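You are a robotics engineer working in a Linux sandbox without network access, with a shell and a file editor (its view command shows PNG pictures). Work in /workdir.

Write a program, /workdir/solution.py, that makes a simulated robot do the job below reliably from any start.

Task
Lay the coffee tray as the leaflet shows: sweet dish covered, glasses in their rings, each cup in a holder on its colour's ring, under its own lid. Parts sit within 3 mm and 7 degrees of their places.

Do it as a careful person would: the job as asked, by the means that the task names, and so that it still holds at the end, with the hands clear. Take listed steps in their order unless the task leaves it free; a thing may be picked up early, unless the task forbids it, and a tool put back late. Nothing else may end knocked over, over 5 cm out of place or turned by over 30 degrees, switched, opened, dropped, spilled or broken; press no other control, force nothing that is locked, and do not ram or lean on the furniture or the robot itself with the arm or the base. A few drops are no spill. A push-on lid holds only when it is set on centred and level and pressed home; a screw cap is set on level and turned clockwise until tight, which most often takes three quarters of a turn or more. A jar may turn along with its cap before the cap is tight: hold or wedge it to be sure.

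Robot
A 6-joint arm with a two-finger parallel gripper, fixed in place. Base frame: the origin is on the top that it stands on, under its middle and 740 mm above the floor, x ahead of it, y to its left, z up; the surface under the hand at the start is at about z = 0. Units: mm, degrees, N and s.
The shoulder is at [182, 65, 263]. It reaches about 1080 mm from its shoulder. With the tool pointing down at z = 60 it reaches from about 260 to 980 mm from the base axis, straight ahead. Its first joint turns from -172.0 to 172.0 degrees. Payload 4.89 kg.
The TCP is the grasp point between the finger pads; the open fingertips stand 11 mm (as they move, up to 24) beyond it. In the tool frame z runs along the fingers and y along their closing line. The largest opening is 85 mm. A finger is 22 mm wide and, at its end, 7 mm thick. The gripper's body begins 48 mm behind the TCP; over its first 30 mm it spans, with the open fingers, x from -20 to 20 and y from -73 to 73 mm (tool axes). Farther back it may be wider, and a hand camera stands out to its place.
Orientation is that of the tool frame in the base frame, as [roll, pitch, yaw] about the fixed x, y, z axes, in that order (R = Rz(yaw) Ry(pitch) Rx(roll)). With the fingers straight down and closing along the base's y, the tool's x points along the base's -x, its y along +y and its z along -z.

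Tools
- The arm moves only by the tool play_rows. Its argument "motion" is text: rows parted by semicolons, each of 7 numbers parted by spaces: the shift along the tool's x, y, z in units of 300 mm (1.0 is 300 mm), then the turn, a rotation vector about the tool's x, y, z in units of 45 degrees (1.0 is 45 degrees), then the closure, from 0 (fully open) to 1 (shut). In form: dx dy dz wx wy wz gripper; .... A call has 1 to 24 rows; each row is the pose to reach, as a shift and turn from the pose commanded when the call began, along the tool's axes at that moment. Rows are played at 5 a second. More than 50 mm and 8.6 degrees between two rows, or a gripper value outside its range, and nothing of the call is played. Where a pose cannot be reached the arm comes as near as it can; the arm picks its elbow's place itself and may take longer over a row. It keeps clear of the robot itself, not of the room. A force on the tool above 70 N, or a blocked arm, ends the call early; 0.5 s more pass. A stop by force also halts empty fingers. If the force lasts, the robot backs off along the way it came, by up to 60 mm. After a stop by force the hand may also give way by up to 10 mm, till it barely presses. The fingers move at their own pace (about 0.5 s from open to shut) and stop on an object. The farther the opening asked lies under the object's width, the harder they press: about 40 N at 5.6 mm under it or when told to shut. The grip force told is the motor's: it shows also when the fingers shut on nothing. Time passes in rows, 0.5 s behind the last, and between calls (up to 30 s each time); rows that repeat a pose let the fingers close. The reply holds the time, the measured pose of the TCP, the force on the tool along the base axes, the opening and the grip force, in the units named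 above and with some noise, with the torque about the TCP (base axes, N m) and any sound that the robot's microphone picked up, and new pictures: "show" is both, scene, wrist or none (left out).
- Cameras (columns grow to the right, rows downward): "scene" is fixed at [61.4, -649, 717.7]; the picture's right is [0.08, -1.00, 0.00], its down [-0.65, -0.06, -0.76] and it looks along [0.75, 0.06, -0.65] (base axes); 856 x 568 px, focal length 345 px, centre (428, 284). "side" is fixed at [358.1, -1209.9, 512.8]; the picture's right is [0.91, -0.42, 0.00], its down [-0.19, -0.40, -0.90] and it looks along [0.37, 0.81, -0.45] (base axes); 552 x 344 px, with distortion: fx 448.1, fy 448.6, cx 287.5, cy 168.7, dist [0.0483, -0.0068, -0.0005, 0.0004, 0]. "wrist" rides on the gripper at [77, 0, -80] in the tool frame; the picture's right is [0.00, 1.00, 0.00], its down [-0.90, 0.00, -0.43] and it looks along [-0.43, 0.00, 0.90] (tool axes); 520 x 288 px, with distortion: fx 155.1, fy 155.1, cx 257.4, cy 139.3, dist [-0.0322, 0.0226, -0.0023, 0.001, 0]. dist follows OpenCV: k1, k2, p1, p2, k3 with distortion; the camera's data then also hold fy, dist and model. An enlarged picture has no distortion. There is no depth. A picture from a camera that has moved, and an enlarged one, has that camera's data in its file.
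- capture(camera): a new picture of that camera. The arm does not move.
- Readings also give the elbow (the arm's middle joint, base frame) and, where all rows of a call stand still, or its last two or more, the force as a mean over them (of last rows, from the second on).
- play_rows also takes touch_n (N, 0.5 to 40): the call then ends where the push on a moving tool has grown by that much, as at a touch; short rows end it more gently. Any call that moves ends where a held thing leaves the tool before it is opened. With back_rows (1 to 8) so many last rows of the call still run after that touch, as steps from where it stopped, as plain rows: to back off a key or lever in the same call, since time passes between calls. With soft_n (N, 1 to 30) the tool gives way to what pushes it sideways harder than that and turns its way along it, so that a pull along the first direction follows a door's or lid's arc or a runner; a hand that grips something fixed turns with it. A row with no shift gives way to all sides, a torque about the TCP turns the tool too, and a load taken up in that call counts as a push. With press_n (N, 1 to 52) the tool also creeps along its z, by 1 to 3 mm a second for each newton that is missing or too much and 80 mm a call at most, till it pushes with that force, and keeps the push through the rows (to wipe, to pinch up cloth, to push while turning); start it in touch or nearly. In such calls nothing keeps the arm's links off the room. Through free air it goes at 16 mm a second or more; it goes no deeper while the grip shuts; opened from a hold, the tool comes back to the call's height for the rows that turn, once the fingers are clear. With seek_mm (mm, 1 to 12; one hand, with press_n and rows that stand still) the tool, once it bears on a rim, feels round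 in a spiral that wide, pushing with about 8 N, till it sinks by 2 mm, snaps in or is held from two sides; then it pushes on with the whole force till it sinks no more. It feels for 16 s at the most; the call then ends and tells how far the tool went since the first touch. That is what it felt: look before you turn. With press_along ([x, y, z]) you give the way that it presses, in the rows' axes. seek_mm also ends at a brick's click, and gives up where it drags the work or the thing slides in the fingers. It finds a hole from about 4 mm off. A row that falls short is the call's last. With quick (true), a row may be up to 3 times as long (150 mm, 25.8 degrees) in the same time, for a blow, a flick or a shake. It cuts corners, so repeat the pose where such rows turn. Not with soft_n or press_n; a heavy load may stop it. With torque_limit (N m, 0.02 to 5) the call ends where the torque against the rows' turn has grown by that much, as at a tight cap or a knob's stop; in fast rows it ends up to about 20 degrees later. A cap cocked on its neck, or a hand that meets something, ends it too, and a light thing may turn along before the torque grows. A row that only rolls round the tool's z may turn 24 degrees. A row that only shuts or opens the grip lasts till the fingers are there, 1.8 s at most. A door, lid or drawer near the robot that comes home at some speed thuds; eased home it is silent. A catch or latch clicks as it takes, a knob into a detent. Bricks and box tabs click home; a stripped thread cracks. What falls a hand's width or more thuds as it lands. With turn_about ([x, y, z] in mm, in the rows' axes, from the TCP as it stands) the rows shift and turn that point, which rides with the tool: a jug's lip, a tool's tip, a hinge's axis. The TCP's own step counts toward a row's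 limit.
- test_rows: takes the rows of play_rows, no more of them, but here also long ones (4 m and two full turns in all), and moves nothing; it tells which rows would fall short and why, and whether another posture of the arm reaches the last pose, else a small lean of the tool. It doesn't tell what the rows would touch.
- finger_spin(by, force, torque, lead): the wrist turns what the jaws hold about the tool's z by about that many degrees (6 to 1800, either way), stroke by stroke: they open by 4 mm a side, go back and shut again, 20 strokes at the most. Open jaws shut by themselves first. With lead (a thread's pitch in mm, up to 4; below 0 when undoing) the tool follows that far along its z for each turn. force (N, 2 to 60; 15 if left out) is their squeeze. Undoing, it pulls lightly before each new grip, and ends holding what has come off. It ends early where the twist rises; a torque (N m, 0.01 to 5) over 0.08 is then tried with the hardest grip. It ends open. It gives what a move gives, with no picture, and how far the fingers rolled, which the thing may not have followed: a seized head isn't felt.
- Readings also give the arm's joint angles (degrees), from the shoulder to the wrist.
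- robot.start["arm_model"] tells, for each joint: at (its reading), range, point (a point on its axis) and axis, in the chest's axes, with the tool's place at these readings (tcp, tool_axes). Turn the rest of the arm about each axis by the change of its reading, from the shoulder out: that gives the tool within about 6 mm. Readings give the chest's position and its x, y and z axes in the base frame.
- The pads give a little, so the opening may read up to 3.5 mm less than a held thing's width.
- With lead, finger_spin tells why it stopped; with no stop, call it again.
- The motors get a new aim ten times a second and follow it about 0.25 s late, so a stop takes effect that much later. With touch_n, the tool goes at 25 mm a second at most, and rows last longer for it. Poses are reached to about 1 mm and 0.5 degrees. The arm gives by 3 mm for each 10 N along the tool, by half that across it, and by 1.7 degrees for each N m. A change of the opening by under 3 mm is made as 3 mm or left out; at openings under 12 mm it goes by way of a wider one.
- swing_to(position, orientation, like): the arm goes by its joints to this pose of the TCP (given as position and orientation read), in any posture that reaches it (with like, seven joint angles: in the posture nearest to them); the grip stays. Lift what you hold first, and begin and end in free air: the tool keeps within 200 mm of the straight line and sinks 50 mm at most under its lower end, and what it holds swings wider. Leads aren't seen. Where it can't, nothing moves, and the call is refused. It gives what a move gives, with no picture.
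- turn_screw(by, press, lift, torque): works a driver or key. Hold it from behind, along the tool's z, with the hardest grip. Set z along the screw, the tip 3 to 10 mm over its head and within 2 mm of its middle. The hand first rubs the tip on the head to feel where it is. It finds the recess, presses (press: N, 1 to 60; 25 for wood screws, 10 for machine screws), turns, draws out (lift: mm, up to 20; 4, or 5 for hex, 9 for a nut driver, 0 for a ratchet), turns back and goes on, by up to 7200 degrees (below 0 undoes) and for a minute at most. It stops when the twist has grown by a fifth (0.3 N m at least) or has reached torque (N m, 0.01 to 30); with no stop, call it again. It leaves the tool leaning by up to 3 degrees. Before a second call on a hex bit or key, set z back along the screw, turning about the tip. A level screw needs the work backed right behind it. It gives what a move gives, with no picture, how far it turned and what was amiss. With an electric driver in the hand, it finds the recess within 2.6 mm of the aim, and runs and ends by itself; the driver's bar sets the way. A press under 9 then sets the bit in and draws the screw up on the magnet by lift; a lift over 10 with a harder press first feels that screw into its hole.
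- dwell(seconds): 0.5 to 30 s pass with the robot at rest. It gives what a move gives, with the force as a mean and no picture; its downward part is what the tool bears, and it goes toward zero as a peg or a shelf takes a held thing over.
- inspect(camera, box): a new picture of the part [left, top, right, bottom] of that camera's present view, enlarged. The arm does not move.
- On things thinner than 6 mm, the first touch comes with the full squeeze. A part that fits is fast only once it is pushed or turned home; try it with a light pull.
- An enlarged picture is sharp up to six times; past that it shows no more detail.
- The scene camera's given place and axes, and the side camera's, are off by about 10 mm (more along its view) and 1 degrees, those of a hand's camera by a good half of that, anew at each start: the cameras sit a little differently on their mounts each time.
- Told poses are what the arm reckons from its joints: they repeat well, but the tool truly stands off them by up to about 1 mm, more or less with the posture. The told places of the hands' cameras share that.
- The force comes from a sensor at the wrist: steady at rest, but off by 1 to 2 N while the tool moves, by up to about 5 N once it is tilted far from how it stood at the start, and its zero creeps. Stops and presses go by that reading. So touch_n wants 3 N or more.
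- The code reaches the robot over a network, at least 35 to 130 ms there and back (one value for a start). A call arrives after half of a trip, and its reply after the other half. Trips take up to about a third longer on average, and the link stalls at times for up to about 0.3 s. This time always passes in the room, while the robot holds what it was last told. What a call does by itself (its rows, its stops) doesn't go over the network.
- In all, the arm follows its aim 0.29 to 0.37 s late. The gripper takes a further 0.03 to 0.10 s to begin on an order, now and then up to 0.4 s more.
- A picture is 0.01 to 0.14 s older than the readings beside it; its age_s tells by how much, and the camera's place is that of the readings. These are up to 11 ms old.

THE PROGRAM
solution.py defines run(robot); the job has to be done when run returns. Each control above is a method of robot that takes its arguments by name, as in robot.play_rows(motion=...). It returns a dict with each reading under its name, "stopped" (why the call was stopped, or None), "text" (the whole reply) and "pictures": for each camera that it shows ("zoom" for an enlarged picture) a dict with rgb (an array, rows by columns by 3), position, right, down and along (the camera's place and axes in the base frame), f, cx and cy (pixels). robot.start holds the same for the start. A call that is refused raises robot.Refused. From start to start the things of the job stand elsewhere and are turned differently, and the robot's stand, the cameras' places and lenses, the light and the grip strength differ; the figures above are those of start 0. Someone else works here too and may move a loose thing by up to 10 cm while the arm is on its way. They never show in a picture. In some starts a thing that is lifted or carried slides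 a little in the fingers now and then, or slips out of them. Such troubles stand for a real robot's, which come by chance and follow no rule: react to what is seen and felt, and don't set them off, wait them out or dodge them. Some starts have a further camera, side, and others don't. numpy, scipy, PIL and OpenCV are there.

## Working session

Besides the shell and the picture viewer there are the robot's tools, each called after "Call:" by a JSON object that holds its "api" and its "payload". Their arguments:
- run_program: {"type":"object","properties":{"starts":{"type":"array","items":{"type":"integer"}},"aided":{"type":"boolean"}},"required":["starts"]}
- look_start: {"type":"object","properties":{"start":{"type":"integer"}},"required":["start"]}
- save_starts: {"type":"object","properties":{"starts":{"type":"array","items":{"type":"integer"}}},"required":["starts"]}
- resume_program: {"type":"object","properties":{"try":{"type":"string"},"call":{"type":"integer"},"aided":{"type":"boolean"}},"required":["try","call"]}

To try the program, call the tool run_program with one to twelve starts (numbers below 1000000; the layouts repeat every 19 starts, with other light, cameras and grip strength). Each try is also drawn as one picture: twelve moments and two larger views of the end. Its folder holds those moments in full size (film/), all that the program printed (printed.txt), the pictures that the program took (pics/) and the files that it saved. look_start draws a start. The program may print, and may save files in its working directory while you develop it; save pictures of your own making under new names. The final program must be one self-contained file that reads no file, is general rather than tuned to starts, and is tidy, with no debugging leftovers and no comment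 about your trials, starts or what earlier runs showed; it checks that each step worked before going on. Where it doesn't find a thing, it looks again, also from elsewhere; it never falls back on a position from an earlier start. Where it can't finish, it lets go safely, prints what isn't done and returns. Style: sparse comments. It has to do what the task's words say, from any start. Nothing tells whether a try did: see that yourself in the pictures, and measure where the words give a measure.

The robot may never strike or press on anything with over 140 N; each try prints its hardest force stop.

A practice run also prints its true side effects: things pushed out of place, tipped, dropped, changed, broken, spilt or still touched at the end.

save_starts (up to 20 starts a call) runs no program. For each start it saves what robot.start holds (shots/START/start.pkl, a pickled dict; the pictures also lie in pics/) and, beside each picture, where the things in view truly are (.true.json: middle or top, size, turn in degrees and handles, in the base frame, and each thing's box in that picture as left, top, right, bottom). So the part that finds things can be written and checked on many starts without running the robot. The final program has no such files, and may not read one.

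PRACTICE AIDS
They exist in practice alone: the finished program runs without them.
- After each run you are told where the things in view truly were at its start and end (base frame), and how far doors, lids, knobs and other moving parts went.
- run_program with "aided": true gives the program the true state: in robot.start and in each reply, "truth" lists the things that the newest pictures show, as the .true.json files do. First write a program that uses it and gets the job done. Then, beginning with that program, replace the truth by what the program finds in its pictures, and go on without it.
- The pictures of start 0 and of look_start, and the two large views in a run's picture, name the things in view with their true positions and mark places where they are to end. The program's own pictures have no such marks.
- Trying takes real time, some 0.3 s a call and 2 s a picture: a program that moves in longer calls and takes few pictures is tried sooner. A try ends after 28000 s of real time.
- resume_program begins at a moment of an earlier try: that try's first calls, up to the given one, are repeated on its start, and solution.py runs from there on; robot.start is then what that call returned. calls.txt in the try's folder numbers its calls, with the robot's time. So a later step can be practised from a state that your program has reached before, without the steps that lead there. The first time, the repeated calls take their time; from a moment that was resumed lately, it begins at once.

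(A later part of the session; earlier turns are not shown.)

```bash
cd /workdir; cat src/a_base.py src/b_parts.py src/c_arm.py
```

```text
"""Lays the coffee tray in the leaflet's order: dish, cover, glasses, holders, cups, lids."""
from collections import Counter
from contextlib import suppress
from dataclasses import dataclass, field, replace
from functools import cached_property
from itertools import cycle, permutations, product

import cv2
import numpy as np
from scipy import ndimage
from scipy.optimize import least_squares
from scipy.spatial.distance import cdist
from scipy.spatial.transform import Rotation

X, Y, Z = np.eye(3)


def unit(v):
    return v / np.maximum(np.linalg.norm(v, axis=-1, keepdims=True), 1e-9)


def norm(v):
    return np.linalg.norm(v, axis=-1)


def dot(a, b):
    return (a * b).sum(-1)


def turn(rotvec):
    return Rotation.from_rotvec(rotvec, degrees=True).as_matrix()


def rotvec(R):
    return Rotation.from_matrix(R).as_rotvec(degrees=True)


def angle(a, b):
    return np.degrees(np.arccos(np.clip(dot(a, b), -1, 1)))


def wrap(degrees):
    return (degrees + 180) % 360 - 180


def heading(v):
    return np.degrees(np.arctan2(v[..., 1], v[..., 0]))


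def compass(degrees):
    a = np.radians(degrees)
    return np.stack([np.cos(a), np.sin(a), 0 * a], -1)


def upon(axis):
    """The least turn that takes z onto this axis."""
    hinge = np.cross(Z, axis) + 1e-7 * X
    return turn(unit(hinge) * angle(Z, axis)[..., None])


def grid(*axes):
    return np.stack(np.meshgrid(*axes, indexing='ij'), -1).reshape(-1, len(axes))


def span(half, step):
    return np.arange(-(half // step), half // step + 1) * float(step)
from a_base import *  # DEV


# ---------------------------------------------------------------- the parts

class Lathe:
    """A turned part. Its outline runs from the foot outward, up, and back to the axis.

    Each corner is (radius, height, stuff of the face that ends there); `lines` are the
    corners that show as a line, `beads` further rings. `grip` is the height at which it is
    taken and how far the fingertips may reach past that; `rests` the tilts at which it lies.
    """
    CELL, BELOW, CELLS = 0.25, 100, (1080, 520)

    def __init__(self, outline, lines, grip, rests, beads=(), clear=False):
        self.rz = np.array([c[:2] for c in outline], float)
        self.stuff = [c[2] for c in outline[1:]]
        self.stuffs = sorted(set(self.stuff) - {''})
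        self.lines, self.beads, self.clear, self.rests = lines, beads, clear, rests
        self.grip_z, self.grip_depth = grip
        self.radius, self.height = self.rz.max(0)
        self.normal = unit(np.diff(self.rz, axis=0))[:, ::-1] * [1, -1]
        self.outer = self.rz[:self.rz[:, 1].argmax() + 1]
        self.solid = ndimage.binary_erosion(self._fill(self.rz), iterations=2, border_value=1)
        full = self._fill(np.vstack([self.outer, [0, self.height]]))
        gaps = ndimage.distance_transform_edt(~full) - ndimage.distance_transform_edt(full)
        self.gaps = (gaps * self.CELL).astype(np.float32)
        ring = compass(np.arange(0, 360, 30.))
        self.hull = np.vstack([ring * r + z * Z for r, z in self.outer[1:]])
        self.rim = self.rz[self.rz[:, 0].argmax()] - [.5, 0]
        self.templates = {}

    def _fill(self, rz):
        mask = np.zeros(self.CELLS, np.uint8)
        cv2.fillPoly(mask, [np.round((rz + [0, self.BELOW]) / self.CELL).astype(np.int32)], 1)
        return mask > 0

    def _cell(self, r, z):
        return (np.clip((z + self.BELOW) / self.CELL + .5, 0, self.CELLS[0] - 1).astype(int),
                np.minimum(r / self.CELL + .5, self.CELLS[1] - 1).astype(int))

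    def gap(self, r, z):
        return self.gaps[self._cell(r, z)]

    def hides(self, points, eye, first=1.5, last=70):
        ray = points[:, None] + unit(eye - points)[:, None] * np.arange(first, last, 1.2)[:, None]
        return self.solid[self._cell(norm(ray[..., :2]), ray[..., 2])].any(1)

    def veils(self, points, eye):
        """Which points on a clear part's far side show only through its near wall."""
        ray = eye - points
        mouth = points + ray * (self.height + .5 - points[:, 2:]) / np.maximum(ray[:, 2:], 1e-3)
        far = dot(unit(points * [1, 1, 0]), unit(ray)) < -.2
        return far & (points[:, 2] > 1) & (norm(mouth[:, :2]) > self.radius + 1)

    def contour(self, eye, step):
        """Points and tangents of the edges that are seen from `eye`, in the part's frame."""
        points, tangents = [], []

        def circle(r):
            return compass(np.linspace(0, 360, max(4, int(6.3 * r / step)), endpoint=False))

        for k, (r, z) in enumerate(self.rz[1:-1], 1):
            e = circle(r)
            p = e * r + z * Z
            a, b = (dot(e * n[0] + n[1] * Z, eye - p) > 0 for n in self.normal[k - 1:k + 1])
            keep = (a | self.clear) | b if k in self.lines else (a != b) & (k < len(self.outer))
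            points.append(p[keep])
            tangents.append(np.cross(Z, e)[keep])
        for r, z in self.beads:
            points.append(circle(r) * r + z * Z)
            tangents.append(np.cross(Z, circle(r)))
        for a, b, n in zip(self.rz, self.rz[1:], self.normal):
            count = round(norm(b - a) / step)
            cos = (a[0] - n[1] * (eye[2] - a[1]) / n[0]) / (norm(eye[:2]) + 1e-6) if n[0] > .05 else 2
            if abs(cos) < 1 and count:
                q = a + (b - a) * ((np.arange(count) + .5) / count)[:, None]
                for e in compass(heading(eye) + np.degrees(np.arccos(cos)) * np.array([-1, 1])):
                    points.append(q[:, :1] * e + q[:, 1:] * Z)
                    tangents.append(np.tile(unit((b - a)[0] * e + (b - a)[1] * Z), (count, 1)))
        points, tangents = np.vstack(points), np.vstack(tangents)
        keep = ~(self.veils if self.clear else self.hides)(points, eye)
        return points[keep], tangents[keep]

    def template(self, eye):
        """A sparse contour, near enough to that from `eye`."""
        middle = self.height / 2 * Z
        slope = round(angle(unit(eye - middle), Z) / 6) * 6
        if slope not in self.templates:
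            self.templates[slope] = self.contour(middle + 300 * turn(slope * Y) @ Z, 6)
        R = turn(heading(eye) * Z)
        return [a @ R.T for a in self.templates[slope]]

    def surface(self, eye, stuff):
        """Points on the faces of this stuff that are seen from `eye`."""
        points = [np.zeros((0, 3))]
        for a, b, n, s in zip(self.rz, self.rz[1:], self.normal, self.stuff):
            count = max(1, round(norm(b - a) / 3.5))
            for r, z in a + (b - a) * ((np.arange(count) + .5) / count)[:, None] if s == stuff else ():
                e = compass(np.linspace(0, 360, int(1.8 * r) + 1, endpoint=False))
                p = e * r + z * Z
                points.append(p[dot(e * n[0] + n[1] * Z, unit(eye - p)) > .15])
        points = np.vstack(points)
        return points[~self.hides(points, eye)]


KNOB = [(3.4, 28.3, ''), (6.9, 31.3, ''), (6.9, 38.3, ''), (2.8, 42.7, ''), (1, 45.3, ''), (0, 45.5, '')]
SHAPES = {
    'dish': Lathe([(0, 0, ''), (21.1, 0, ''), (21.1, 2.7, ''), (18.7, 7, 'gold'), (24.2, 11, 'gold'),
                   (29.1, 18.5, 'gold'), (28.9, 35, 'gold'), (26.1, 35, 'gold'), (26.4, 18, 'gold'),
                   (22.7, 11.6, ''), (0, 11.6, 'white')], lines=(2, 6, 7), grip=(29, 14), rests=()),
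    'cover': Lathe([(0, 0, ''), (24.5, 0, ''), (24.5, 5.9, ''), (29.3, 6, ''), (30.1, 7.2, ''), (29.2, 8.2, ''),
                    (26.6, 11.4, 'gold'), (20.6, 17.3, 'gold'), (11.8, 22.5, 'gold'), (3.9, 24.4, 'gold'), *KNOB],
                   lines=(4, 5, 7, 12), grip=(35, 6.5), rests=(23, 122)),
    'glass': Lathe([(0, 0, ''), (17.4, 0, ''), (20.2, 65.3, 'glass'), (19.1, 66.4, ''), (18.2, 65.4, ''),
                    (14.7, 9, 'glass'), (0, 9, 'glass')],
                   lines=(2, 4), grip=(61, 20), rests=(87.5,), beads=[(20, 51.4)], clear=True),
    'holder': Lathe([(0, 0, ''), (18.4, 0, ''), (18.6, 3, ''), (13, 8, 'steel'), (13.3, 9, ''), (19, 13.3, ''),
                     (25.3, 27.4, ''), (27.5, 43.9, ''), (26.3, 45, ''), (24.5, 44.2, ''), (22.7, 29.3, 'steel'),
                     (15.3, 13, 'steel'), (0, 13, 'steel')],
                    lines=(2, 7, 9, 11), grip=(42, 19), rests=(77,)),
    'cup': Lathe([(0, 0, ''), (14.8, 0, ''), (21.7, 15.7, 'paint'), (25, 47.2, 'paint'), (24, 48.1, ''),
                  (22.8, 47.3, ''), (19.2, 15.3, 'white'), (13, 3, 'white'), (0, 3, 'white')],
                 lines=(3, 5), grip=(46, 10.5), rests=(83.5, 66)),
    'lid': Lathe([(0, 0, ''), (21, 0, ''), (21.2, 5.7, ''), (26.5, 5.8, ''), (27.3, 6.9, ''), (26.5, 8.1, ''),
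                  (24.3, 11.4, 'paint'), (18.9, 17.4, 'paint'), (10.9, 22.5, 'paint'), (3.9, 24.4, 'paint'), *KNOB],
                 lines=(4, 5, 12), grip=(35, 6.5), rests=(25, 124)),
}
RING_SHAPES = {f'{kind} ring': Lathe([(0, -2, ''), (r + 3.8, -2, ''), (r + 3.8, -.2, ''), (r + 3.1, 3.6, ''),
                                      (r + 1.4, 3.7, ''), (r, -.2, ''), (0, -.2, '')],
                                     lines=(2, 3, 4, 5), grip=(0, 0), rests=())
               for kind, r in (('dish', 21.7), ('glass', 18.2), ('holder', 19.2))}
# A hue is (log red/green, log green/blue).
PAINTS = {'blue': np.array([-.27, -.5]), 'red': np.array([1., .18]),
          'green': np.array([-.5, .45]), 'yellow': np.array([.24, .95])}
GOLD, GREY, WOOD = np.array([(.32, .68), (.1, .13), (.3, .3)])
SET = [('dish', ''), ('cover', '')] + [('glass', '')] * 4 + [('holder', '')] * 4 + list(product(('cup', 'lid'), PAINTS))


@dataclass(eq=False)
class Part:
    kind: str
    foot: np.ndarray
    axis: np.ndarray
    colour: str = ''
    match: float = 0.

    @property
    def shape(self):
        return SHAPES.get(self.kind) or RING_SHAPES[self.kind]

    @property
    def name(self):
        return f'{self.colour} {self.kind}'.strip()

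    @property
    def middle(self):
        return self.at(self.shape.height / 2)

    @property
    def tilt(self):
        return angle(self.axis, Z)

    @property
    def frame(self):
        return Pose(self.foot, upon(self.axis))

    @property
    def hull(self):
        return self.frame.world(self.shape.hull)

    def at(self, height):
        return self.foot + height * self.axis

    def gap(self, points):
        z = (points - self.foot) @ self.axis
        return self.shape.gap(norm(points - self.foot - z[..., None] * self.axis), z)

    def within(self, frame):
        return self.carried(frame, ORIGIN)

    def placed(self, frame):
        return self.carried(ORIGIN, frame)

    def carried(self, source, target):
        """This part, moved as a hand that goes from one pose to the other would move it."""
        R = target.R @ source.R.T
        return replace(self, foot=target.p + R @ (self.foot - source.p), axis=R @ self.axis)


@dataclass(eq=False)
class Pose:
    """One pose, or a stack of them."""
    p: np.ndarray
    R: np.ndarray

    @staticmethod
    def level(p, yaw):
        return Pose(np.array(p, float), turn(yaw * Z))

    @staticmethod
    def join(poses):
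        return Pose(np.vstack([a.p for a in poses]), np.vstack([a.R.reshape(-1, 3, 3) for a in poses]))

    def __getitem__(self, k):
        return Pose(self.p[k], self.R[k])

    def __len__(self):
        return len(self.p)

    def world(self, local):
        if self.p.ndim == 1:
            return self.p + np.asarray(local) @ self.R.T
        return self.p[:, None] + local @ self.R.transpose(0, 2, 1)

    def local(self, points):
        return (points - self.p) @ self.R

    def shifted(self, by):
        return Pose(self.p + by, self.R)

    def backed(self, by):
        return self.shifted(-by * self.R[..., 2])


ORIGIN = Pose(np.zeros(3), np.eye(3))
# The tray's frame lies in the middle of its floor, y toward the row of glasses.
BOARD_Z, TRAY_Z, RING_Z = 12., 16., .5
RINGS = np.array([(u, v, RING_Z) for v in (-63., 70.8) for u in (-112.3, -37.4, 37.4, 112.3)] + [(0, 6.6, RING_Z)])
RING_RADII = [21.2] * 4 + [19.9] * 4 + [23.4]
TRAY_HALF, BOARD_HALF = np.array([160., 110.]), np.array([428., 162.])
BOARD = np.c_[BOARD_HALF * [(1, 1), (-1, 1), (-1, -1), (1, -1)], [BOARD_Z] * 4]
# The leaflet's frame lies in the middle of its lower edge, y toward its back.
LEAFLET = np.array([(-210, 0, 0), (210, 0, 0), (210, 149, 258), (-210, 149, 258)], float)
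LEAFLET_NORMALS = np.roll(compass(np.linspace(6, 150, 9)), 1, axis=1)  # round its top edge, from its prop to its face
from b_parts import *  # DEV


# ---------------------------------------------------------------- the arm

SHOULDER = np.array([60., 0, 263])
UPPER_ARM, FOREARM, SIDESTEP, WRIST, HAND = 425., 392., 134., 100., 242.
JOINTS_FROM = np.array([-104, -88, 20, -55, 28, -171])
JOINTS_TO = np.array([165, 105, 155, 215, 152, 171])
OPENING = 85.
DOWN = np.diag([-1., 1, -1])
ROW_MM, ROW_DEG = 45., 8.
UNSEEN = [((170, 1000), 225), ((170, 300), 45)]  # so far beyond the board's end and side, keep above this height


def hand_pose(yaw, lean):
    """Fingers down, leaning toward `yaw`; the camera is on the side away from `yaw`."""
    return turn(np.multiply.outer(yaw, Z)) @ turn(np.multiply.outer(lean, -Y)) @ DOWN


def fingertip(opening):
    return np.sqrt(57.5 ** 2 - (opening / 2 - 5.5) ** 2) - 33


def solve_arm(poses):
    """Joint angles for a stack of tool poses, and balls (centres, radii) round the arm's links."""
    z = poses.R[..., 2]
    hub = poses.p - HAND * z
    w = hub - SHOULDER
    q1 = heading(w) - np.degrees(np.arcsin(np.minimum(SIDESTEP / norm(w[:, :2]), 1)))
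    ahead, left = compass(q1), compass(q1 + 90)
    link = unit(np.cross(z, left))
    wrist = hub - WRIST * link - SIDESTEP * left
    a, b = dot(wrist - SHOULDER, ahead), wrist[:, 2] - SHOULDER[2]
    q3 = np.arccos(np.clip((a * a + b * b - UPPER_ARM ** 2 - FOREARM ** 2) / (2 * UPPER_ARM * FOREARM), -1, 1))
    q2 = np.arctan2(a, b) - np.arctan2(FOREARM * np.sin(q3), UPPER_ARM + FOREARM * np.cos(q3))
    q4 = (q2 + q3 - np.arctan2(-link[:, 2], dot(link, ahead)) + 1.4) % (2 * np.pi) - 1.4
    q6 = np.arctan2(dot(link, poses.R[..., 1]), -dot(link, poses.R[..., 0]))
    joints = np.c_[q1, np.degrees(np.c_[q2, q3, q4]), angle(z, left), np.degrees(q6)]
    elbow = SHOULDER + UPPER_ARM * (np.sin(q2)[:, None] * ahead + np.cos(q2)[:, None] * Z)
    upper, fore = elbow - SHOULDER, wrist - elbow
    balls = [(elbow + t * fore + 7 * left, 50) for t in np.arange(.2, .95, .1)]
    balls += [(elbow + .06 * fore + s * left, r) for s, r in ((5, 66), (55, 60))]
    balls += [(SHOULDER + .925 * upper + s * left, 82) for s in (110, 145)]
    balls += [(SHOULDER + t * upper + 138 * left, 46) for t in np.arange(.35, .8, .06)]
    balls += [(wrist - .02 * fore + s * left, r) for s, r in ((-5, 70), (30, 70), (82, 56), (134, 56))]
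    balls += [(hub - s * link, r) for s, r in ((125, 52), (60, 56), (0, 56))]
    balls += [(hub + s * z, 53) for s in (-28, 40, 88)]
    return joints, np.stack([c for c, _ in balls], 1), np.array([r for _, r in balls], float)


def reachable(joints):
    return ((joints > JOINTS_FROM) & (joints < JOINTS_TO)).all(-1) & (joints[:, 2] + joints[:, 3] < 340)


def finger_points(opening):
    half, tip = opening / 2, fingertip(opening)
    return np.array([(x, s * (half + y), tip - z) for x in (-11, -5.5, 0, 5.5, 11) for s in (-1, 1)
                     for y, z in ((0, 0), (7, 0), (0, 8), (8, 12), (0, 18), (11, 24), (0, 36), (16, 34))])


def hand_balls(opening):
    half, tip = opening / 2, fingertip(opening)
    balls = [(x, s * (half + y), tip - z, r) for x in (-7, 7) for s in (-1, 1)
             for y, z, r in ((10, 45, 9), (24, 51, 9))]
    balls += [(x, y, -64, 16) for x in (-5, 5) for y in (-57, -30, 0, 30, 57)]
    balls += [(0, y, -88, 22) for y in (-45, 45)] + [(0, 0, -95, 40), (0, 0, -128, 46)]
    balls += [(82, 0, -92, 30), (58, 0, -112, 22)]
    balls = np.array(balls, float)
    return balls[:, :3], balls[:, 3]


def hand_blocks(opening):
    """Convex pieces of the gripper, as far as it shows in the hand's camera."""
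    half, tip = opening / 2, fingertip(opening)
    pieces = [[(12, half - 1, tip + 1), (12, half + 9, tip + 1), (12, half - 1, tip - 40), (14, half + 18, tip - 38)],
              [(20, half, tip - 38), (20, half + 33, tip - 44), (20, 75, -85), (20, 6, -62)],
              [(22, 0, -47), (22, 30, -47), (38, 0, -85), (38, 38, -85)]]
    return [np.array([(x * sx, y * sy, z) for x, y, z in piece for sx in (-1, 1)])
            for piece in pieces for sy in (-1, 1)]


def sweep(a, b, swing=None, mm=ROW_MM, degrees=ROW_DEG):
    """Poses along the straight way from a to b, turning by `swing` about the vertical."""
    if swing is None:
        swing = wrap(heading(b.R[:, 1]) - heading(a.R[:, 1]))
    rest = rotvec(a.R.T @ turn(-swing * Z) @ b.R)
    count = max(1, int(np.ceil(max(norm(b.p - a.p) / mm, (abs(swing) + norm(rest)) / degrees))))
    t = np.arange(1, count + 1)[:, None] / count
    return Pose(a.p + t * (b.p - a.p), turn(t * swing * Z) @ a.R @ turn(t * rest))


def swing_within_range(a, b):
    """The turn about the vertical from a to b that doesn't run the last joint into its stop."""
    joints = solve_arm(Pose.join([a, b]))[0]
    rough = (joints[1, 0] - joints[0, 0]) - (joints[1, 5] - joints[0, 5])
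    return rough + wrap(heading(b.R[:, 1]) - heading(a.R[:, 1]) - rough)


@dataclass
class Room:
    """What is known to be in the way: table, board, tray, leaflet and the parts."""
    tray: Pose = None
    board: Pose = None
    leaflet: Pose = None
    parts: list = field(default_factory=list)
    rings: list = field(default_factory=list)
    failed: list = field(default_factory=list)  # poses of the hand that led to trouble

    @staticmethod
    def outside(frame, half, points):
        d = abs(frame.local(points)[..., :2]) - half
        return norm(np.maximum(d, 0)) + np.minimum(d.max(-1), 0)

    def floor(self, points):
        on_board = self.outside(self.board, BOARD_HALF, points) < 0
        return np.where(self.outside(self.tray, TRAY_HALF, points) < 0, self.tray.p[2], BOARD_Z * on_board)

    def fixed_gap(self, points):
        z = points[..., 2]

        def block(outside, top):
            return np.where(outside > 0, np.hypot(outside, np.maximum(z - top, 0)), z - top)

        gap = np.minimum(z, block(norm(points[..., :2]) - 250, 50))
        if self.board:
            gap = np.minimum(gap, block(self.outside(self.board, BOARD_HALF, points), BOARD_Z))
            for half, top in UNSEEN:
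                gap = np.minimum(gap, block(-self.outside(self.board, BOARD_HALF + half, points), top))
        if self.tray:
            outside = self.outside(self.tray, TRAY_HALF, points)
            gap = np.minimum(gap, block(outside, self.tray.p[2] + 3))
            gap = np.minimum(gap, block(abs(outside + 4) - 4, self.tray.p[2] + 10))
        if self.leaflet:
            local = self.leaflet.local(points)
            section = np.maximum(((local - LEAFLET[2]) @ LEAFLET_NORMALS.T).max(-1), -local[..., 1])
            beside = abs(local[..., 0]) - LEAFLET[2, 0]
            gap = np.minimum(gap, np.where(beside > 0, np.hypot(beside, np.maximum(section, 0)), section) - 6)
        return gap

    def changed(self, without=None, adding=None):
        return replace(self, parts=[p for p in self.parts + [adding] if p and p is not without])

    def gap(self, points, reach=60, berth=0):
        """How far the points are from anything. Parts count within `reach`, and as larger by `berth`."""
        gap = self.fixed_gap(points)
        low = points[..., 2] < 120 + reach
        points, gaps = points[low], gap[low]
        for part in self.parts:
            near = (abs(points - part.middle) < 35 + reach).all(-1)
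            gaps[near] = np.minimum(gaps[near], part.gap(points[near]) - berth)
        gap[low] = gaps
        return gap

    def clearance(self, poses, opening, load=None):
        """For each pose the least gap between the robot (and its load) and the room; -99 out of reach."""
        joints, links, radii = solve_arm(poses)
        ok = reachable(joints)
        result = np.full(len(poses), -99.)
        if ok.any():
            poses, links = poses[ok], links[ok]
            centres, sizes = hand_balls(opening)
            hand = poses.world(centres)
            points = finger_points(opening) if load is None else np.vstack([finger_points(opening), load])
            own = norm(hand[:, :, None] - links[:, None, :12]) - sizes[:, None] - radii[:12]
            column = norm(hand[..., :2] - SHOULDER[:2]) - sizes - 190
            result[ok] = np.minimum.reduce([
                (self.gap(links, 100, 8) - radii).min(1), (self.gap(hand) - sizes).min(1) - 2,
                self.gap(poses.world(points), 25).min(1), own.min((1, 2)) - 4, column.min(1)])
        return result

    def passable(self, corners, opening, load=None, margin=12.):
        """Whether the way through these poses is clear; near its ends it may be as tight as they are."""
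        way = Pose.join([corners[0]] + [sweep(a, b, swing_within_range(a, b), 14, 5)
                                        for a, b in zip(corners, corners[1:])])
        joints = solve_arm(way)[0]
        if not reachable(joints[1:]).all() or abs(np.diff(joints, axis=0)).max() > 25:
            return False
        gaps = self.clearance(way, opening, load)
        needed = np.minimum.reduce([np.full(len(way), margin),
                                    gaps[0] - 1.5 + .1 * np.maximum(norm(way.p - way.p[0]) - 30, 0),
                                    gaps[-1] - 1.5 + .1 * np.maximum(norm(way.p - way.p[-1]) - 30, 0)])
        return gaps[-1] > 0 and (gaps >= needed).all()

    def route(self, start, goal, opening, load=None):
        """Corners of a clear way from start to goal, or None.

        It passes above the tallest loose part, as things may have been moved. A load goes no higher
        than it must, and by way of the board's middle line, where a fall would do the least harm.
        """
        low = finger_points(opening) if load is None else np.vstack([finger_points(opening), load])
        tops = [p.hull[:, 2].max() for p in self.parts if self.outside(self.tray, TRAY_HALF, p.foot) > 0]
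        straight = sweep(start, goal, swing_within_range(start, goal), 14, 5)

        def lifted(pose, height):
            return pose.shifted(max(0, height - pose.p[2]) * Z)

        def over_loose(pose, rise=0):
            top = 80 if load is None else max(tops + [50])
            return lifted(pose, pose.p[2] + top + 5 + rise - pose.world(low)[:, 2].min())

        def detours():
            length = norm((goal.p - start.p)[:2])
            if load is not None and length > 120:
                half = straight[len(straight) // 2]
                half = Pose(np.r_[half.p[:2], 0], half.R)
                inward = -np.clip(self.board.local(half.p)[1], -length / 3, length / 3) * self.board.R[:, 1]
                for rise, share in product(range(0, 70, 16), (1, .5, 0)):
                    yield [over_loose(a, rise) for a in (start, half.shifted(share * inward), goal)]
            yield [over_loose(start), over_loose(goal)] if length > 70 else []
            level = max(start.p[2], goal.p[2], 130)
            for rise in (0, 30, 70):
                yield [lifted(start, level + rise), lifted(goal, level + rise)]
            yield []
            rng = np.random.default_rng(0)
            for k in range(160):
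                p = (start.p + goal.p) / 2 + rng.normal(size=3) * [1, 1, 0] * (60 + k)
                p[2] = rng.uniform(min(level, 200), max(level, 160) + 20 + 2 * k)
                ends = [lifted(a, a.p[2] + rng.choice([0, 40, 120, 250])) for a in (start, goal)]
                R = hand_pose(heading(p) + rng.uniform(-70, 70), 0.) if k % 3 == 2 and load is None \
                    else straight.R[rng.integers(len(straight))]
                yield [ends[0], Pose(p, R), ends[1]]

        for middle in detours():
            corners = [start]
            for pose in middle + [goal]:
                if pose is goal or min(norm(pose.p - goal.p), norm(pose.p - corners[-1].p)) > 1:
                    corners.append(pose)
            if self.passable(corners, opening, load):
                return corners
        return None


class Trouble(Exception):
    """A step didn't go as planned; the job looks again and retries."""


class Arm:
    def __init__(self, robot):
        self.robot = robot
        self.reading = robot.start
        self.aim = self.pose
        self.opening = self.width

    @property
    def pose(self):
        R = Rotation.from_euler('xyz', self.reading['orientation'], degrees=True).as_matrix()
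        return Pose(np.array(self.reading['position'], float), R)

    @property
    def width(self):
        return self.reading['grip_width']

    def play(self, poses, **options):
        """Plays the poses as rows. Returns why the arm stopped early, or None."""
        closure = np.clip(1 - self.opening / OPENING, 0, 1)
        for first in range(0, len(poses), 24):
            rows = poses[first:first + 24]
            table = np.c_[self.aim.local(rows.p) / 300, rotvec(self.aim.R.T @ rows.R) / 45, [closure] * len(rows)]
            motion = ';'.join(' '.join(f'{v:.6f}' for v in row) for row in table)
            self.reading = self.robot.play_rows(motion=motion, **options)
            self.aim, stopped = rows[-1], self.reading['stopped']
            miss = max(norm(self.pose.p - self.aim.p) / 2.5, norm(rotvec(self.pose.R.T @ self.aim.R)))
            if stopped or miss > 1:
                self.aim = self.pose
            if stopped or miss > 3:
                return stopped or 'the arm fell short'
        return None

    def follow(self, corners, mm=ROW_MM):
        rows = []
        for a, b in zip([self.aim] + corners, corners):
            rows += [sweep(a, b, swing_within_range(a, b), mm), b]
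        stopped = self.play(Pose.join(rows))
        if stopped:
            raise Trouble(stopped)

    def feel(self, legs, force):
        """Goes along the legs, each (goal, mm a row), till it touches something. Returns why it stopped."""
        starts = [self.aim] + [goal for goal, _ in legs]
        rows = [sweep(a, b, swing_within_range(a, b), mm) for a, (b, mm) in zip(starts, legs)]
        return self.play(Pose.join(rows), touch_n=force)

    def grip(self, opening):
        self.opening = float(np.clip(opening, 0, OPENING))
        self.play(Pose.join([self.aim] * 3))
```

```bash
cd /workdir; cat src/d_see.py src/e_find.py
```

```text
from c_arm import *  # DEV


# ---------------------------------------------------------------- pictures

def edge_field(log_image, soft=.04):
    """Per pixel a vector at twice the edge's normal angle, of length up to 1 by its contrast."""
    smooth = cv2.GaussianBlur(log_image, (0, 0), .8)
    gx, gy = cv2.Sobel(smooth, cv2.CV_32F, 1, 0) / 8, cv2.Sobel(smooth, cv2.CV_32F, 0, 1) / 8
    doubled = np.dstack([dot(gx, gx) - dot(gy, gy), 2 * dot(gx, gy)])
    strength = np.sqrt(norm(doubled)) + 1e-6
    return doubled / (strength * (strength + soft))[..., None]


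def edge_code(tangent):
    x, y = np.moveaxis(unit(tangent), -1, 0)
    return np.stack([y * y - x * x, -2 * x * y], -1)


def sample(image, pixels):
    count = pixels.size // 2
    flat = np.zeros((count // 512 + 1, 512, 2), np.float32)
    flat.reshape(-1, 2)[:count] = pixels.reshape(-1, 2)
    out = cv2.remap(image, flat, None, cv2.INTER_LINEAR).reshape((-1,) + image.shape[2:])
    return out[:count].reshape(pixels.shape[:-1] + image.shape[2:])


class View:
    """A picture without distortion. `mount` corrects its camera's told place: shift and turn in its axes."""

    def __init__(self, picture, mount=np.zeros(6), hand=None, opening=OPENING):
        self.rgb = picture['rgb']
        self.log = np.log(self.rgb.astype(np.float32) + 20)
        self.told = Pose(np.array(picture['position'], float),
                         np.array([picture['right'], picture['down'], picture['along']], float).T)
        self.f, self.centre = picture['f'], np.array([picture['cx'], picture['cy']]) - .5
        self.hand, self.opening = hand, opening
        self.set_mount(mount)

    def set_mount(self, mount):
        self.camera = Pose(self.told.world(mount[:3]), self.told.R @ turn(mount[3:]))
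        self.eye = self.camera.p
        self._free, self._edges = None, {}

    def pixels(self, points):
        d = self.camera.local(points)
        return d[..., :2] / np.maximum(d[..., 2:], 5) * self.f + self.centre

    def scale(self, point):
        return self.f / max(self.camera.local(point)[2], 20)

    @property
    def free(self):
        """1 where the gripper doesn't block the view."""
        if self._free is None:
            self._free = np.ones(self.rgb.shape[:2], np.float32)
            for block in hand_blocks(self.opening) if self.hand else ():
                corners = np.clip(self.pixels(self.hand.world(block)), -3e4, 3e4).astype(np.int32)
                cv2.fillConvexPoly(self._free, cv2.convexHull(corners), 0)
        return self._free

    def shows(self, points):
        return sample(self.free, self.pixels(points)) > .9

    def hues(self, points):
        return -np.diff(sample(self.log, self.pixels(points)))

    def edges(self, blur=0.):
        level = int(round(2 * np.log2(blur))) if blur > .6 else None
        if level not in self._edges:
            self._edges[level] = edge_field(self.log) * self.free[..., None] if level is None \
                else cv2.GaussianBlur(self.edges(), (0, 0), 2 ** (level / 2))
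        return self._edges[level]

    @cached_property
    def soft_hues(self):
        return cv2.GaussianBlur(-np.diff(self.log), (0, 0), self.f / 70)

    def on_plane(self, points):
        """The edge field of the picture as laid onto a level grid of points, and what it shows of them."""
        pixels = self.pixels(points)
        step = norm(points[0, 1] - points[0, 0]) * self.scale(points.mean((0, 1)))
        image = cv2.GaussianBlur(self.log, (0, 0), step / 2.5) if step > 1.5 else self.log
        shown = cv2.erode((sample(self.free, pixels) > .99).astype(np.float32), np.ones((5, 5), np.uint8))
        return edge_field(sample(image, pixels)) * shown[..., None], shown


def plane(frame, half, step, z):
    u, v = np.meshgrid(span(half[0], step), span(half[1], step))
    points = frame.world(np.dstack([u, v, 0 * u]))
    points[..., 2] = z
    return points


def circle_votes(edges, shown, radius, width):
    """For each pixel how well a circle round it lies on edges, and how much of that circle shows."""
    reach = int(radius + 3 * width)
    x, y = np.meshgrid(span(reach, 1), span(reach, 1))
    band = np.exp(-.5 * ((np.hypot(x, y) - radius) / width) ** 2)
    band = (band / band.sum()).astype(np.float32)
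    code = edge_code(np.dstack([-y, x])).astype(np.float32)
    votes = sum(cv2.filter2D(edges[..., k], -1, band * code[..., k], borderType=cv2.BORDER_CONSTANT) for k in (0, 1))
    return votes, cv2.filter2D(shown, -1, band, borderType=cv2.BORDER_CONSTANT)


def climb(score, spread, rounds=9, tries=160):
    """The offsets that score best, by drawing ever closer round the best draws. `score(offsets, closeness)`."""
    rng = np.random.default_rng(1)
    spread = np.array(spread, float)
    mean, sigma = np.zeros(len(spread)), spread.copy()
    for _ in range(rounds):
        draws = rng.normal(size=(tries // 2, len(spread))) * sigma
        draws = mean + np.vstack([draws, -draws])
        best = draws[np.argsort(-score(draws, sigma))[:tries // 8]]
        mean, sigma = best.mean(0), .35 * sigma + .65 * best.std(0)
    return mean


# ---------------------------------------------------------------- tray, board and leaflet

def search_tray(views, centre, half):
    """The best place for the pattern of rings within `half` of `centre`, and its score."""
    step = 2.
    points = plane(Pose.level(centre, 0), (half, half), step, TRAY_Z + RING_Z)
    votes, seen = np.sum([circle_votes(*view.on_plane(points), 21 / step, 1.) for view in views], 0)
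    votes = ndimage.maximum_filter(np.minimum(votes / np.maximum(seen, 1), .6), 3)
    padded = np.pad(votes, 80)
    best = (-1, None)
    for yaw, size in product(range(0, 360, 3), (.96, 1., 1.04)):
        shifts = np.round(RINGS @ turn(yaw * Z).T * size / step).astype(int) + 80
        total = sum(padded[j:j + votes.shape[0], i:i + votes.shape[1]] for i, j, _ in shifts) / len(RINGS)
        if total.max() > best[0]:
            best = (total.max(), Pose.level(points.reshape(-1, 3)[total.argmax()] - RING_Z * Z, yaw))
    return best


def ring_centre(view, centre, radius, painted):
    """Where the ring that is expected round `centre` lies, by its ridge; None if that isn't clear."""
    spokes, along = compass(np.arange(0, 360, 4.)), np.linspace(-5, 5, 31)
    design = np.c_[spokes[:, :2], np.ones(len(spokes))]
    for _ in range(5):
        pixels = view.pixels(centre + spokes[:, None] * (radius + along)[:, None])
        if sample(view.free, pixels).min() < .9:
            return None
        cuts = sample(view.log, pixels)
        inner, outer = cuts[:, :3].mean(1, keepdims=True), cuts[:, -3:].mean(1, keepdims=True)
        cuts = cuts - inner - (outer - inner) * (.5 + along / 10)[:, None]
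        ridge = norm(cuts - .8 * painted * cuts.mean(2, keepdims=True))
        ridge = np.maximum(ridge - .3 * ridge.max(1, keepdims=True), 1e-9)
        offsets, weights = ridge @ along / ridge.sum(1), np.ones(len(spokes))
        for _ in range(4):
            fit = np.linalg.lstsq(design * weights[:, None], offsets * weights, rcond=None)[0]
            misses = offsets - design @ fit
            weights = 1 / np.hypot(1, misses / .4)
        centre = centre + [fit[0], fit[1], 0]
    return centre if np.median(abs(misses)) < .42 and abs(fit[2]) < 1.2 else None


def align_tray(view, tray, spread):
    """The tray's frame, moved so that its rings lie on edges of this view."""
    spokes = compass(np.arange(0, 360, 15.))
    points = np.vstack([c + r * spokes for c, r in zip(RINGS, RING_RADII)])
    pixels = view.pixels(tray.world(points))
    code = edge_code(view.pixels(tray.world(points + .1 * np.tile(np.cross(Z, spokes), (len(RINGS), 1)))) - pixels)

    def moved(q):
        return Pose(tray.p + q[..., :3], turn(q[..., 3:] * Z) @ tray.R)

    def score(q, sigma):
        edges = view.edges(np.clip(sigma[0] * .5, 1.2, 3) * view.scale(tray.p))
        return dot(sample(edges, view.pixels(moved(q).world(points))), code).sum(1)

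    return moved(climb(score, spread, tries=800))


def sight_rings(view, tray, among=range(len(RINGS))):
    """(view, ring number, pixel) for each ring that is clearly seen."""
    found = [(k, ring_centre(view, tray.world(RINGS[k]), RING_RADII[k], k < 4)) for k in among]
    return [(view, k, view.pixels(c)) for k, c in found if c is not None]


def adjust(sightings, tray, mount):
    """The tray's frame and the hand camera's mount that fit the sighted rings, and the typical miss in mm."""
    views = list({id(view): view for view, _, _ in sightings}.values())

    def misses(q):
        for view in views:
            view.set_mount(q[4:])
        rings = Pose.level(q[:3], q[3]).world(RINGS)
        seen = [(view.pixels(rings[k]) - pixel) / view.scale(rings[k]) * (1 if k < 4 else .6)
                for view, k, pixel in sightings]
        return np.concatenate(seen + [[.4 * (q[2] - TRAY_Z)], .3 * q[4:] / [7, 7, 12, .8, .8, .8]])

    q = least_squares(misses, np.r_[tray.p, heading(tray.R[:, 0]), mount], loss='soft_l1', f_scale=.4).x
    return Pose.level(q[:3], q[3]), q[4:], np.median(abs(misses(q)[:-7]))


def ring_paints(views, tray):
    """For each of the eight outer rings its colour against the tray's floor, as logarithms."""
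    spokes = compass(np.arange(0, 360, 6.))
    paints = []
    for centre, radius in zip(RINGS[:8], RING_RADII):
        ring, floor = (tray.world(centre + r * spokes) for r in (radius, radius - 7))
        steps = [(sample(v.log, v.pixels(ring)) - sample(v.log, v.pixels(floor)))[v.shows(ring)] for v in views]
        steps = np.vstack(steps + [np.zeros(3)])
        paints.append(np.median(steps - steps.mean(1, keepdims=True), 0))
    return np.array(paints)


def line_support(views, starts, ends, blur, count=24):
    """How well sets of straight lines (..., lines, 3) lie on edges, as a mean over the views."""
    along = np.linspace(.02, .98, count)[:, None]
    total = 0
    for view in views:
        points = starts[..., None, :] + (ends - starts)[..., None, :] * along
        pixels = view.pixels(points)
        code = edge_code(view.pixels(points + .001 * (ends - starts)[..., None, :]) - pixels)
        total = total + dot(sample(view.edges(blur), pixels), code).mean((-1, -2))
    return total / len(views)


def search_leaflet(views, tray):
    """The leaflet's frame, from its outline in several views, and its score."""
    def frames(q):
        return Pose(tray.world(q * [1, 1, 0]) * [1, 1, 0], turn(q[:, 2:] * Z) @ tray.R)

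    def score(q, blur):
        corners = frames(q).world(LEAFLET)
        return line_support(views, corners, np.roll(corners, 1, 1), blur, 14)

    coarse = grid(span(330, 14), np.arange(120, 420, 10.), span(36, 4))
    rough = np.concatenate([score(q, 3.) for q in np.array_split(coarse, 12)])
    fine = np.array([q + climb(lambda d, sigma: score(q + d, sigma[0] / 4), (9, 7, 2.5))
                     for q in coarse[np.argsort(-rough)[:12]]])
    scores = score(fine, 0)
    return scores.max(), frames(fine)[scores.argmax()]


def search_board(views, tray):
    """The frame of the board that the tray stands on, from its four edges."""
    def score(q, blur):
        corners = Pose(tray.world(q * [1, 1, 0]) * [1, 1, 0], turn(q[:, 2:] * Z) @ tray.R).world(BOARD)
        return line_support(views, corners, np.roll(corners, 1, 1), blur, 60)

    coarse = grid(span(60, 4), span(52, 4), [0])
    q = coarse[score(coarse, 3.).argmax()]
    q = q + climb(lambda d, sigma: score(q + d, sigma[0]), (3, 3, .5), 5, 64)
    return Pose(tray.world(q * [1, 1, 0]) * [1, 1, 0], turn(q[2] * Z) @ tray.R)
from d_see import *  # DEV


# ---------------------------------------------------------------- finding the parts

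LOG = []  # DEV
def unhidden(points, eye, others):
    """Which of the points no other part hides from the eye."""
    keep = np.ones(len(points), bool)
    for other in others:
        way = eye - points.mean(0)
        along = np.clip(dot(other.middle - points.mean(0), way) / dot(way, way), 0, 1)
        if not other.shape.clear and norm(points.mean(0) + along * way - other.middle) < 80:
            frame = other.frame
            keep &= ~other.shape.hides(frame.local(points), frame.local(eye), last=130)
    return keep


def coded(view, points, tangents, step):
    """Edge codes for contour points, shortened where the points crowd in the picture."""
    pixels = view.pixels(points)
    code = edge_code(view.pixels(points + .1 * tangents) - pixels)
    near = np.exp(-cdist(pixels, pixels, 'sqeuclidean') / (.6 * step * view.scale(points.mean(0))) ** 2)
    return code / (near * np.maximum(code @ code.T, 0)).sum(1, keepdims=True)


def outline(part, view, step, others=()):
    """The part's contour as far as this view shows it: points, their edge codes, and the share shown."""
    frame = part.frame
    points, tangents = part.shape.contour(frame.local(view.eye), step)
    points, tangents = frame.world(points), tangents @ frame.R.T
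    keep = view.shows(points) & unhidden(points, view.eye, others)
    return points[keep], coded(view, points, tangents, step)[keep], keep.mean()


def showing(views, point, margin):
    """The views that show, in some detail, what lies within `margin` of the point."""
    around = point + margin * np.vstack([np.zeros(3), compass(np.arange(0, 360, 45.))])
    return [v for v in views if v.f > .7 * norm(point - v.eye) and v.shows(around).any()]


def fit(part, views, spread, axes=np.eye(3), pivot=None, others=(), passes=2, step=2.5, tries=120):
    """The part, moved onto the edges of the views. `spread`: how far it may shift along and turn about the axes."""
    spread = np.array(spread, float)
    views = showing(views, part.middle, part.shape.radius)
    for _ in range(passes):
        seen = [(v, *outline(part, v, step, others)) for v in views]
        seen = [s[:3] for s in seen if s[3] > .12]
        if not seen:
            return replace(part, match=0.)
        centre = part.middle if pivot is None else pivot
        count = sum(norm(code).sum() for _, _, code in seen) + 40 / step

        def moved(q):
            return Pose(centre + q[..., :3] @ axes.T, turn(q[..., 3:] @ axes.T))

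        def score(q, sigma):
            blur, motion = .45 * max(sigma[:3].max(), sigma[3:].max() * .4), moved(q)
            return sum(dot(sample(v.edges(min(blur, 3.) * v.scale(centre)), v.pixels(motion.world(points - centre))),
                           code).sum(1) for v, points, code in seen) / count

        best = climb(score, spread, 7, tries)
        part = replace(part.carried(Pose(centre, np.eye(3)), moved(best)), match=score(best[None], 0 * spread)[0])
        spread = np.minimum(spread, [1.2] * 3 + [2.5] * 3)
    return part


def support(part, views, others):
    """How well the part's contour lies on edges that the others don't account for."""
    total, count = 0, 16
    for view in showing(views, part.middle, part.shape.radius):
        points, code, shown = outline(part, view, 2.5, others)
        if shown > .12:
            pixels, scale = view.pixels(points), view.scale(part.middle)
            for other in others:
                if norm(view.pixels(other.middle) - view.pixels(part.middle)) < 90 * scale:
                    theirs, their_code, _ = outline(other, view, 1.5)
                    near = cdist(pixels, view.pixels(theirs)) < 1.2 * scale + .5
                    code = code * ~(near & (unit(code) @ unit(their_code).T > .6)).any(1, keepdims=True)
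            total, count = total + dot(sample(view.edges(), pixels), code).sum(), count + norm(code).sum()
    return total / count


def resting(part, room):
    """The part, lowered or raised onto the floor under it."""
    if part.tilt < 3:
        return replace(part, foot=part.foot * [1, 1, 0] + room.floor(part.foot) * Z)
    hull = part.hull
    return replace(part, foot=part.foot + (room.floor(hull) - hull[:, 2]).max() * Z)


def peaks(scores, size, least, most):
    """Indices of the highest local peaks."""
    at = np.argwhere((scores == ndimage.maximum_filter(scores, size)) & (scores > least))
    return [tuple(k) for k in at[np.argsort(-scores[tuple(at.T)])[:most]]]


def upright_guesses(views, room, frame, half, kinds):
    """Places where the rim of an upright part shows."""
    step, guesses = 1.5, []
    for kind, floor in product(kinds, (BOARD_Z + 1, 0)):
        radius, height = SHAPES[kind].rim
        points = plane(frame, half, step, floor + height)
        votes, seen = np.zeros((2,) + points.shape[:2], np.float32)
        for view in views:
            shown = np.argwhere(view.shows(points[::8, ::8]) & (view.f > .7 * norm(points[::8, ::8] - view.eye)))
            if len(shown) > 8:
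                (j0, i0), (j1, i1) = np.maximum(8 * shown.min(0) - 24, 0), 8 * shown.max(0) + 24
                v, s = circle_votes(*view.on_plane(points[j0:j1, i0:i1]), radius / step, 1.)
                votes[j0:j1, i0:i1] += v
                seen[j0:j1, i0:i1] += s
        votes = votes / (seen + .4) * (abs(room.floor(points) - floor) < 6)
        guesses += [resting(Part(kind, points[k], Z, match=votes[k]), room) for k in peaks(votes, 13, .2, 30)]
    return guesses


def paint_strength(hues):
    return (hues - WOOD) @ unit(np.array(list(PAINTS.values())) - WOOD).T


def looks_like(hues, stuff, kind):
    if stuff == 'paint':
        return paint_strength(hues).max(-1) > (.42 if kind == 'lid' else .22)
    return norm(hues - GOLD) < .25 if stuff == 'gold' else norm(hues - GREY) < (.42 if stuff == 'glass' else .3)


def standing_out(views, room, points, kind):
    """Which points, in most views that show them, have a hue of this kind of part and not the floor's."""
    shown = np.array([v.shows(points) & (v.f > .7 * norm(points - v.eye)) for v in views])
    hues = np.array([sample(v.soft_hues, v.pixels(points)) for v in views])
    odd = np.any([looks_like(hues, stuff, '') for stuff in SHAPES[kind].stuffs], 0)
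    floors = room.floor(points)
    for floor in np.unique(floors[shown.any(0)]):
        here = floors == floor
        odd[:, here] &= norm(hues[:, here] - np.median(hues[shown & here], 0)) > .075
    return (odd & shown).sum(0) > .6 * shown.sum(0)


def lying_guesses(views, room, middles, kind):
    """Toppled parts, with their middles at some of these points, whose contours show best."""
    shape, guesses = SHAPES[kind], []
    squares = np.unique(middles[:, :2] // 70, axis=0, return_inverse=True)[1].ravel()
    for group in (middles[squares == k] for k in np.unique(squares)):
        near, best = showing(views, group.mean(0), 30), []
        for tilt, yaw in product(shape.rests, range(0, 360, 15)):
            axis = turn(tilt * compass(yaw)) @ Z
            part = Part(kind, group.mean(0) - axis * shape.height / 2, axis)
            frame, hull, shifts = part.frame, part.hull, group - part.middle
            hull = hull[np.argsort(hull[:, 2])[:24]] + shifts[:, None]
            shifts[:, 2] += (room.floor(hull) - hull[..., 2]).max(1)
            total, count = np.zeros(len(group)), 15
            for view in near:
                points, tangents = shape.template(frame.local(view.eye))
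                points = frame.world(points)
                code, pixels = coded(view, points, tangents @ frame.R.T, 6), view.pixels(points + shifts[:, None])
                total += np.einsum('pnk,nk->p', sample(view.edges(1.5 * view.scale(part.foot)), pixels), code)
                count = count + sample(view.free, pixels) @ norm(code)
            k = np.argmax(total / count)
            best.append(replace(part, foot=part.foot + shifts[k], match=(total / count)[k]))
        guesses += sorted(best, key=lambda p: -p.match)[:4]
    return sorted(guesses, key=lambda p: -p.match)


def tint(part, views, stuff, others=()):
    """The typical hue of the part's faces of this stuff; None if they don't show."""
    samples = [np.zeros((0, 2))]
    for view in showing(views, part.middle, part.shape.radius):
        points = part.frame.world(part.shape.surface(part.frame.local(view.eye), stuff))
        if len(points):
            points = points[view.shows(points) & unhidden(points, view.eye, others)]
        if len(points):
            samples.append(view.hues(points))
    samples = np.vstack(samples)
    if stuff == 'paint':  # glaze seen at a slant mirrors the table
        samples = samples[np.argsort(norm(samples - WOOD))[int(.6 * len(samples)):]]
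    return np.median(samples, 0) if len(samples) > 5 else None


def judged(part, views, others):
    """The part with its colour and its own support, less of it where it hasn't the look of its kind."""
    part = replace(part, match=support(part, views, others))
    for stuff in part.shape.stuffs:
        hue = tint(part, views, stuff, others)
        if hue is not None:
            part.match *= 1 if looks_like(hue, stuff, part.kind) else .6
            if stuff == 'paint':
                part.colour = list(PAINTS)[paint_strength(hue).argmax()]
    return part


def sure(part, expected=False):
    return part.match > (.39 if part.shape.clear else .48) * (1 if part.tilt < 8 else .82) * (.8 if expected else 1)


def apart(a, b):
    return min(a.gap(b.at(np.arange(4, b.shape.height, 4.)[:, None])).min(), b.gap(a.middle)) > 6


def lacking(parts):
    """How many of each sort are not among these parts."""
    return Counter(SET) - Counter((p.kind, p.colour) for p in parts)


def search_parts(views, room, centre, half, doubted=()):
    """Parts of the set within `half` of `centre`, besides the known ones. Doubted sightings count for less."""
    frame, known, found = Pose(centre, room.tray.R), room.parts, []

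    def admit(candidates):
        for part in candidates:
            if part.match > .25 and all(apart(part, other) for other in known + found):
                part = judged(part, views, known + found + room.rings)
                part.match *= .88 ** sum(d.kind == part.kind and norm(d.middle - part.middle) < 6
                                         and angle(d.axis, part.axis) < 15 for d in doubted)
                yield part

    def keep(candidates):
        for part in sorted(admit(candidates), key=lambda p: -p.match):
            if sure(part) and lacking(known + found)[part.kind, part.colour] \
                    and all(apart(part, other) for other in known + found):
                found.append(part)

    def kinds():
        return sorted({kind for kind, _ in lacking(known + found)})

    guesses = [g for g in upright_guesses(views, room, frame, half, kinds()) if all(apart(g, k) for k in known)]
    keep([fit(g, views, (2, 2, 0, 0, 0, 0), others=known, passes=1, step=4, tries=48) for g in guesses])
    middles = plane(frame, half, 4, 0).reshape(-1, 3)
    middles[:, 2] = room.floor(middles) + 22
    for kind in kinds():
        likely = standing_out(views, room, middles, kind) & (room.fixed_gap(middles) > 10)
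        for part in known + found:
            likely &= part.gap(middles) > 12
        guesses = lying_guesses(views, room, middles[likely], kind)[:24]
        LOG.append((kind, int(likely.sum()), guesses))  # DEV
        keep([fit(g, views, (3, 3, 1.5, 5, 5, 7), others=known + found, step=4) for g in guesses])
    return found
```

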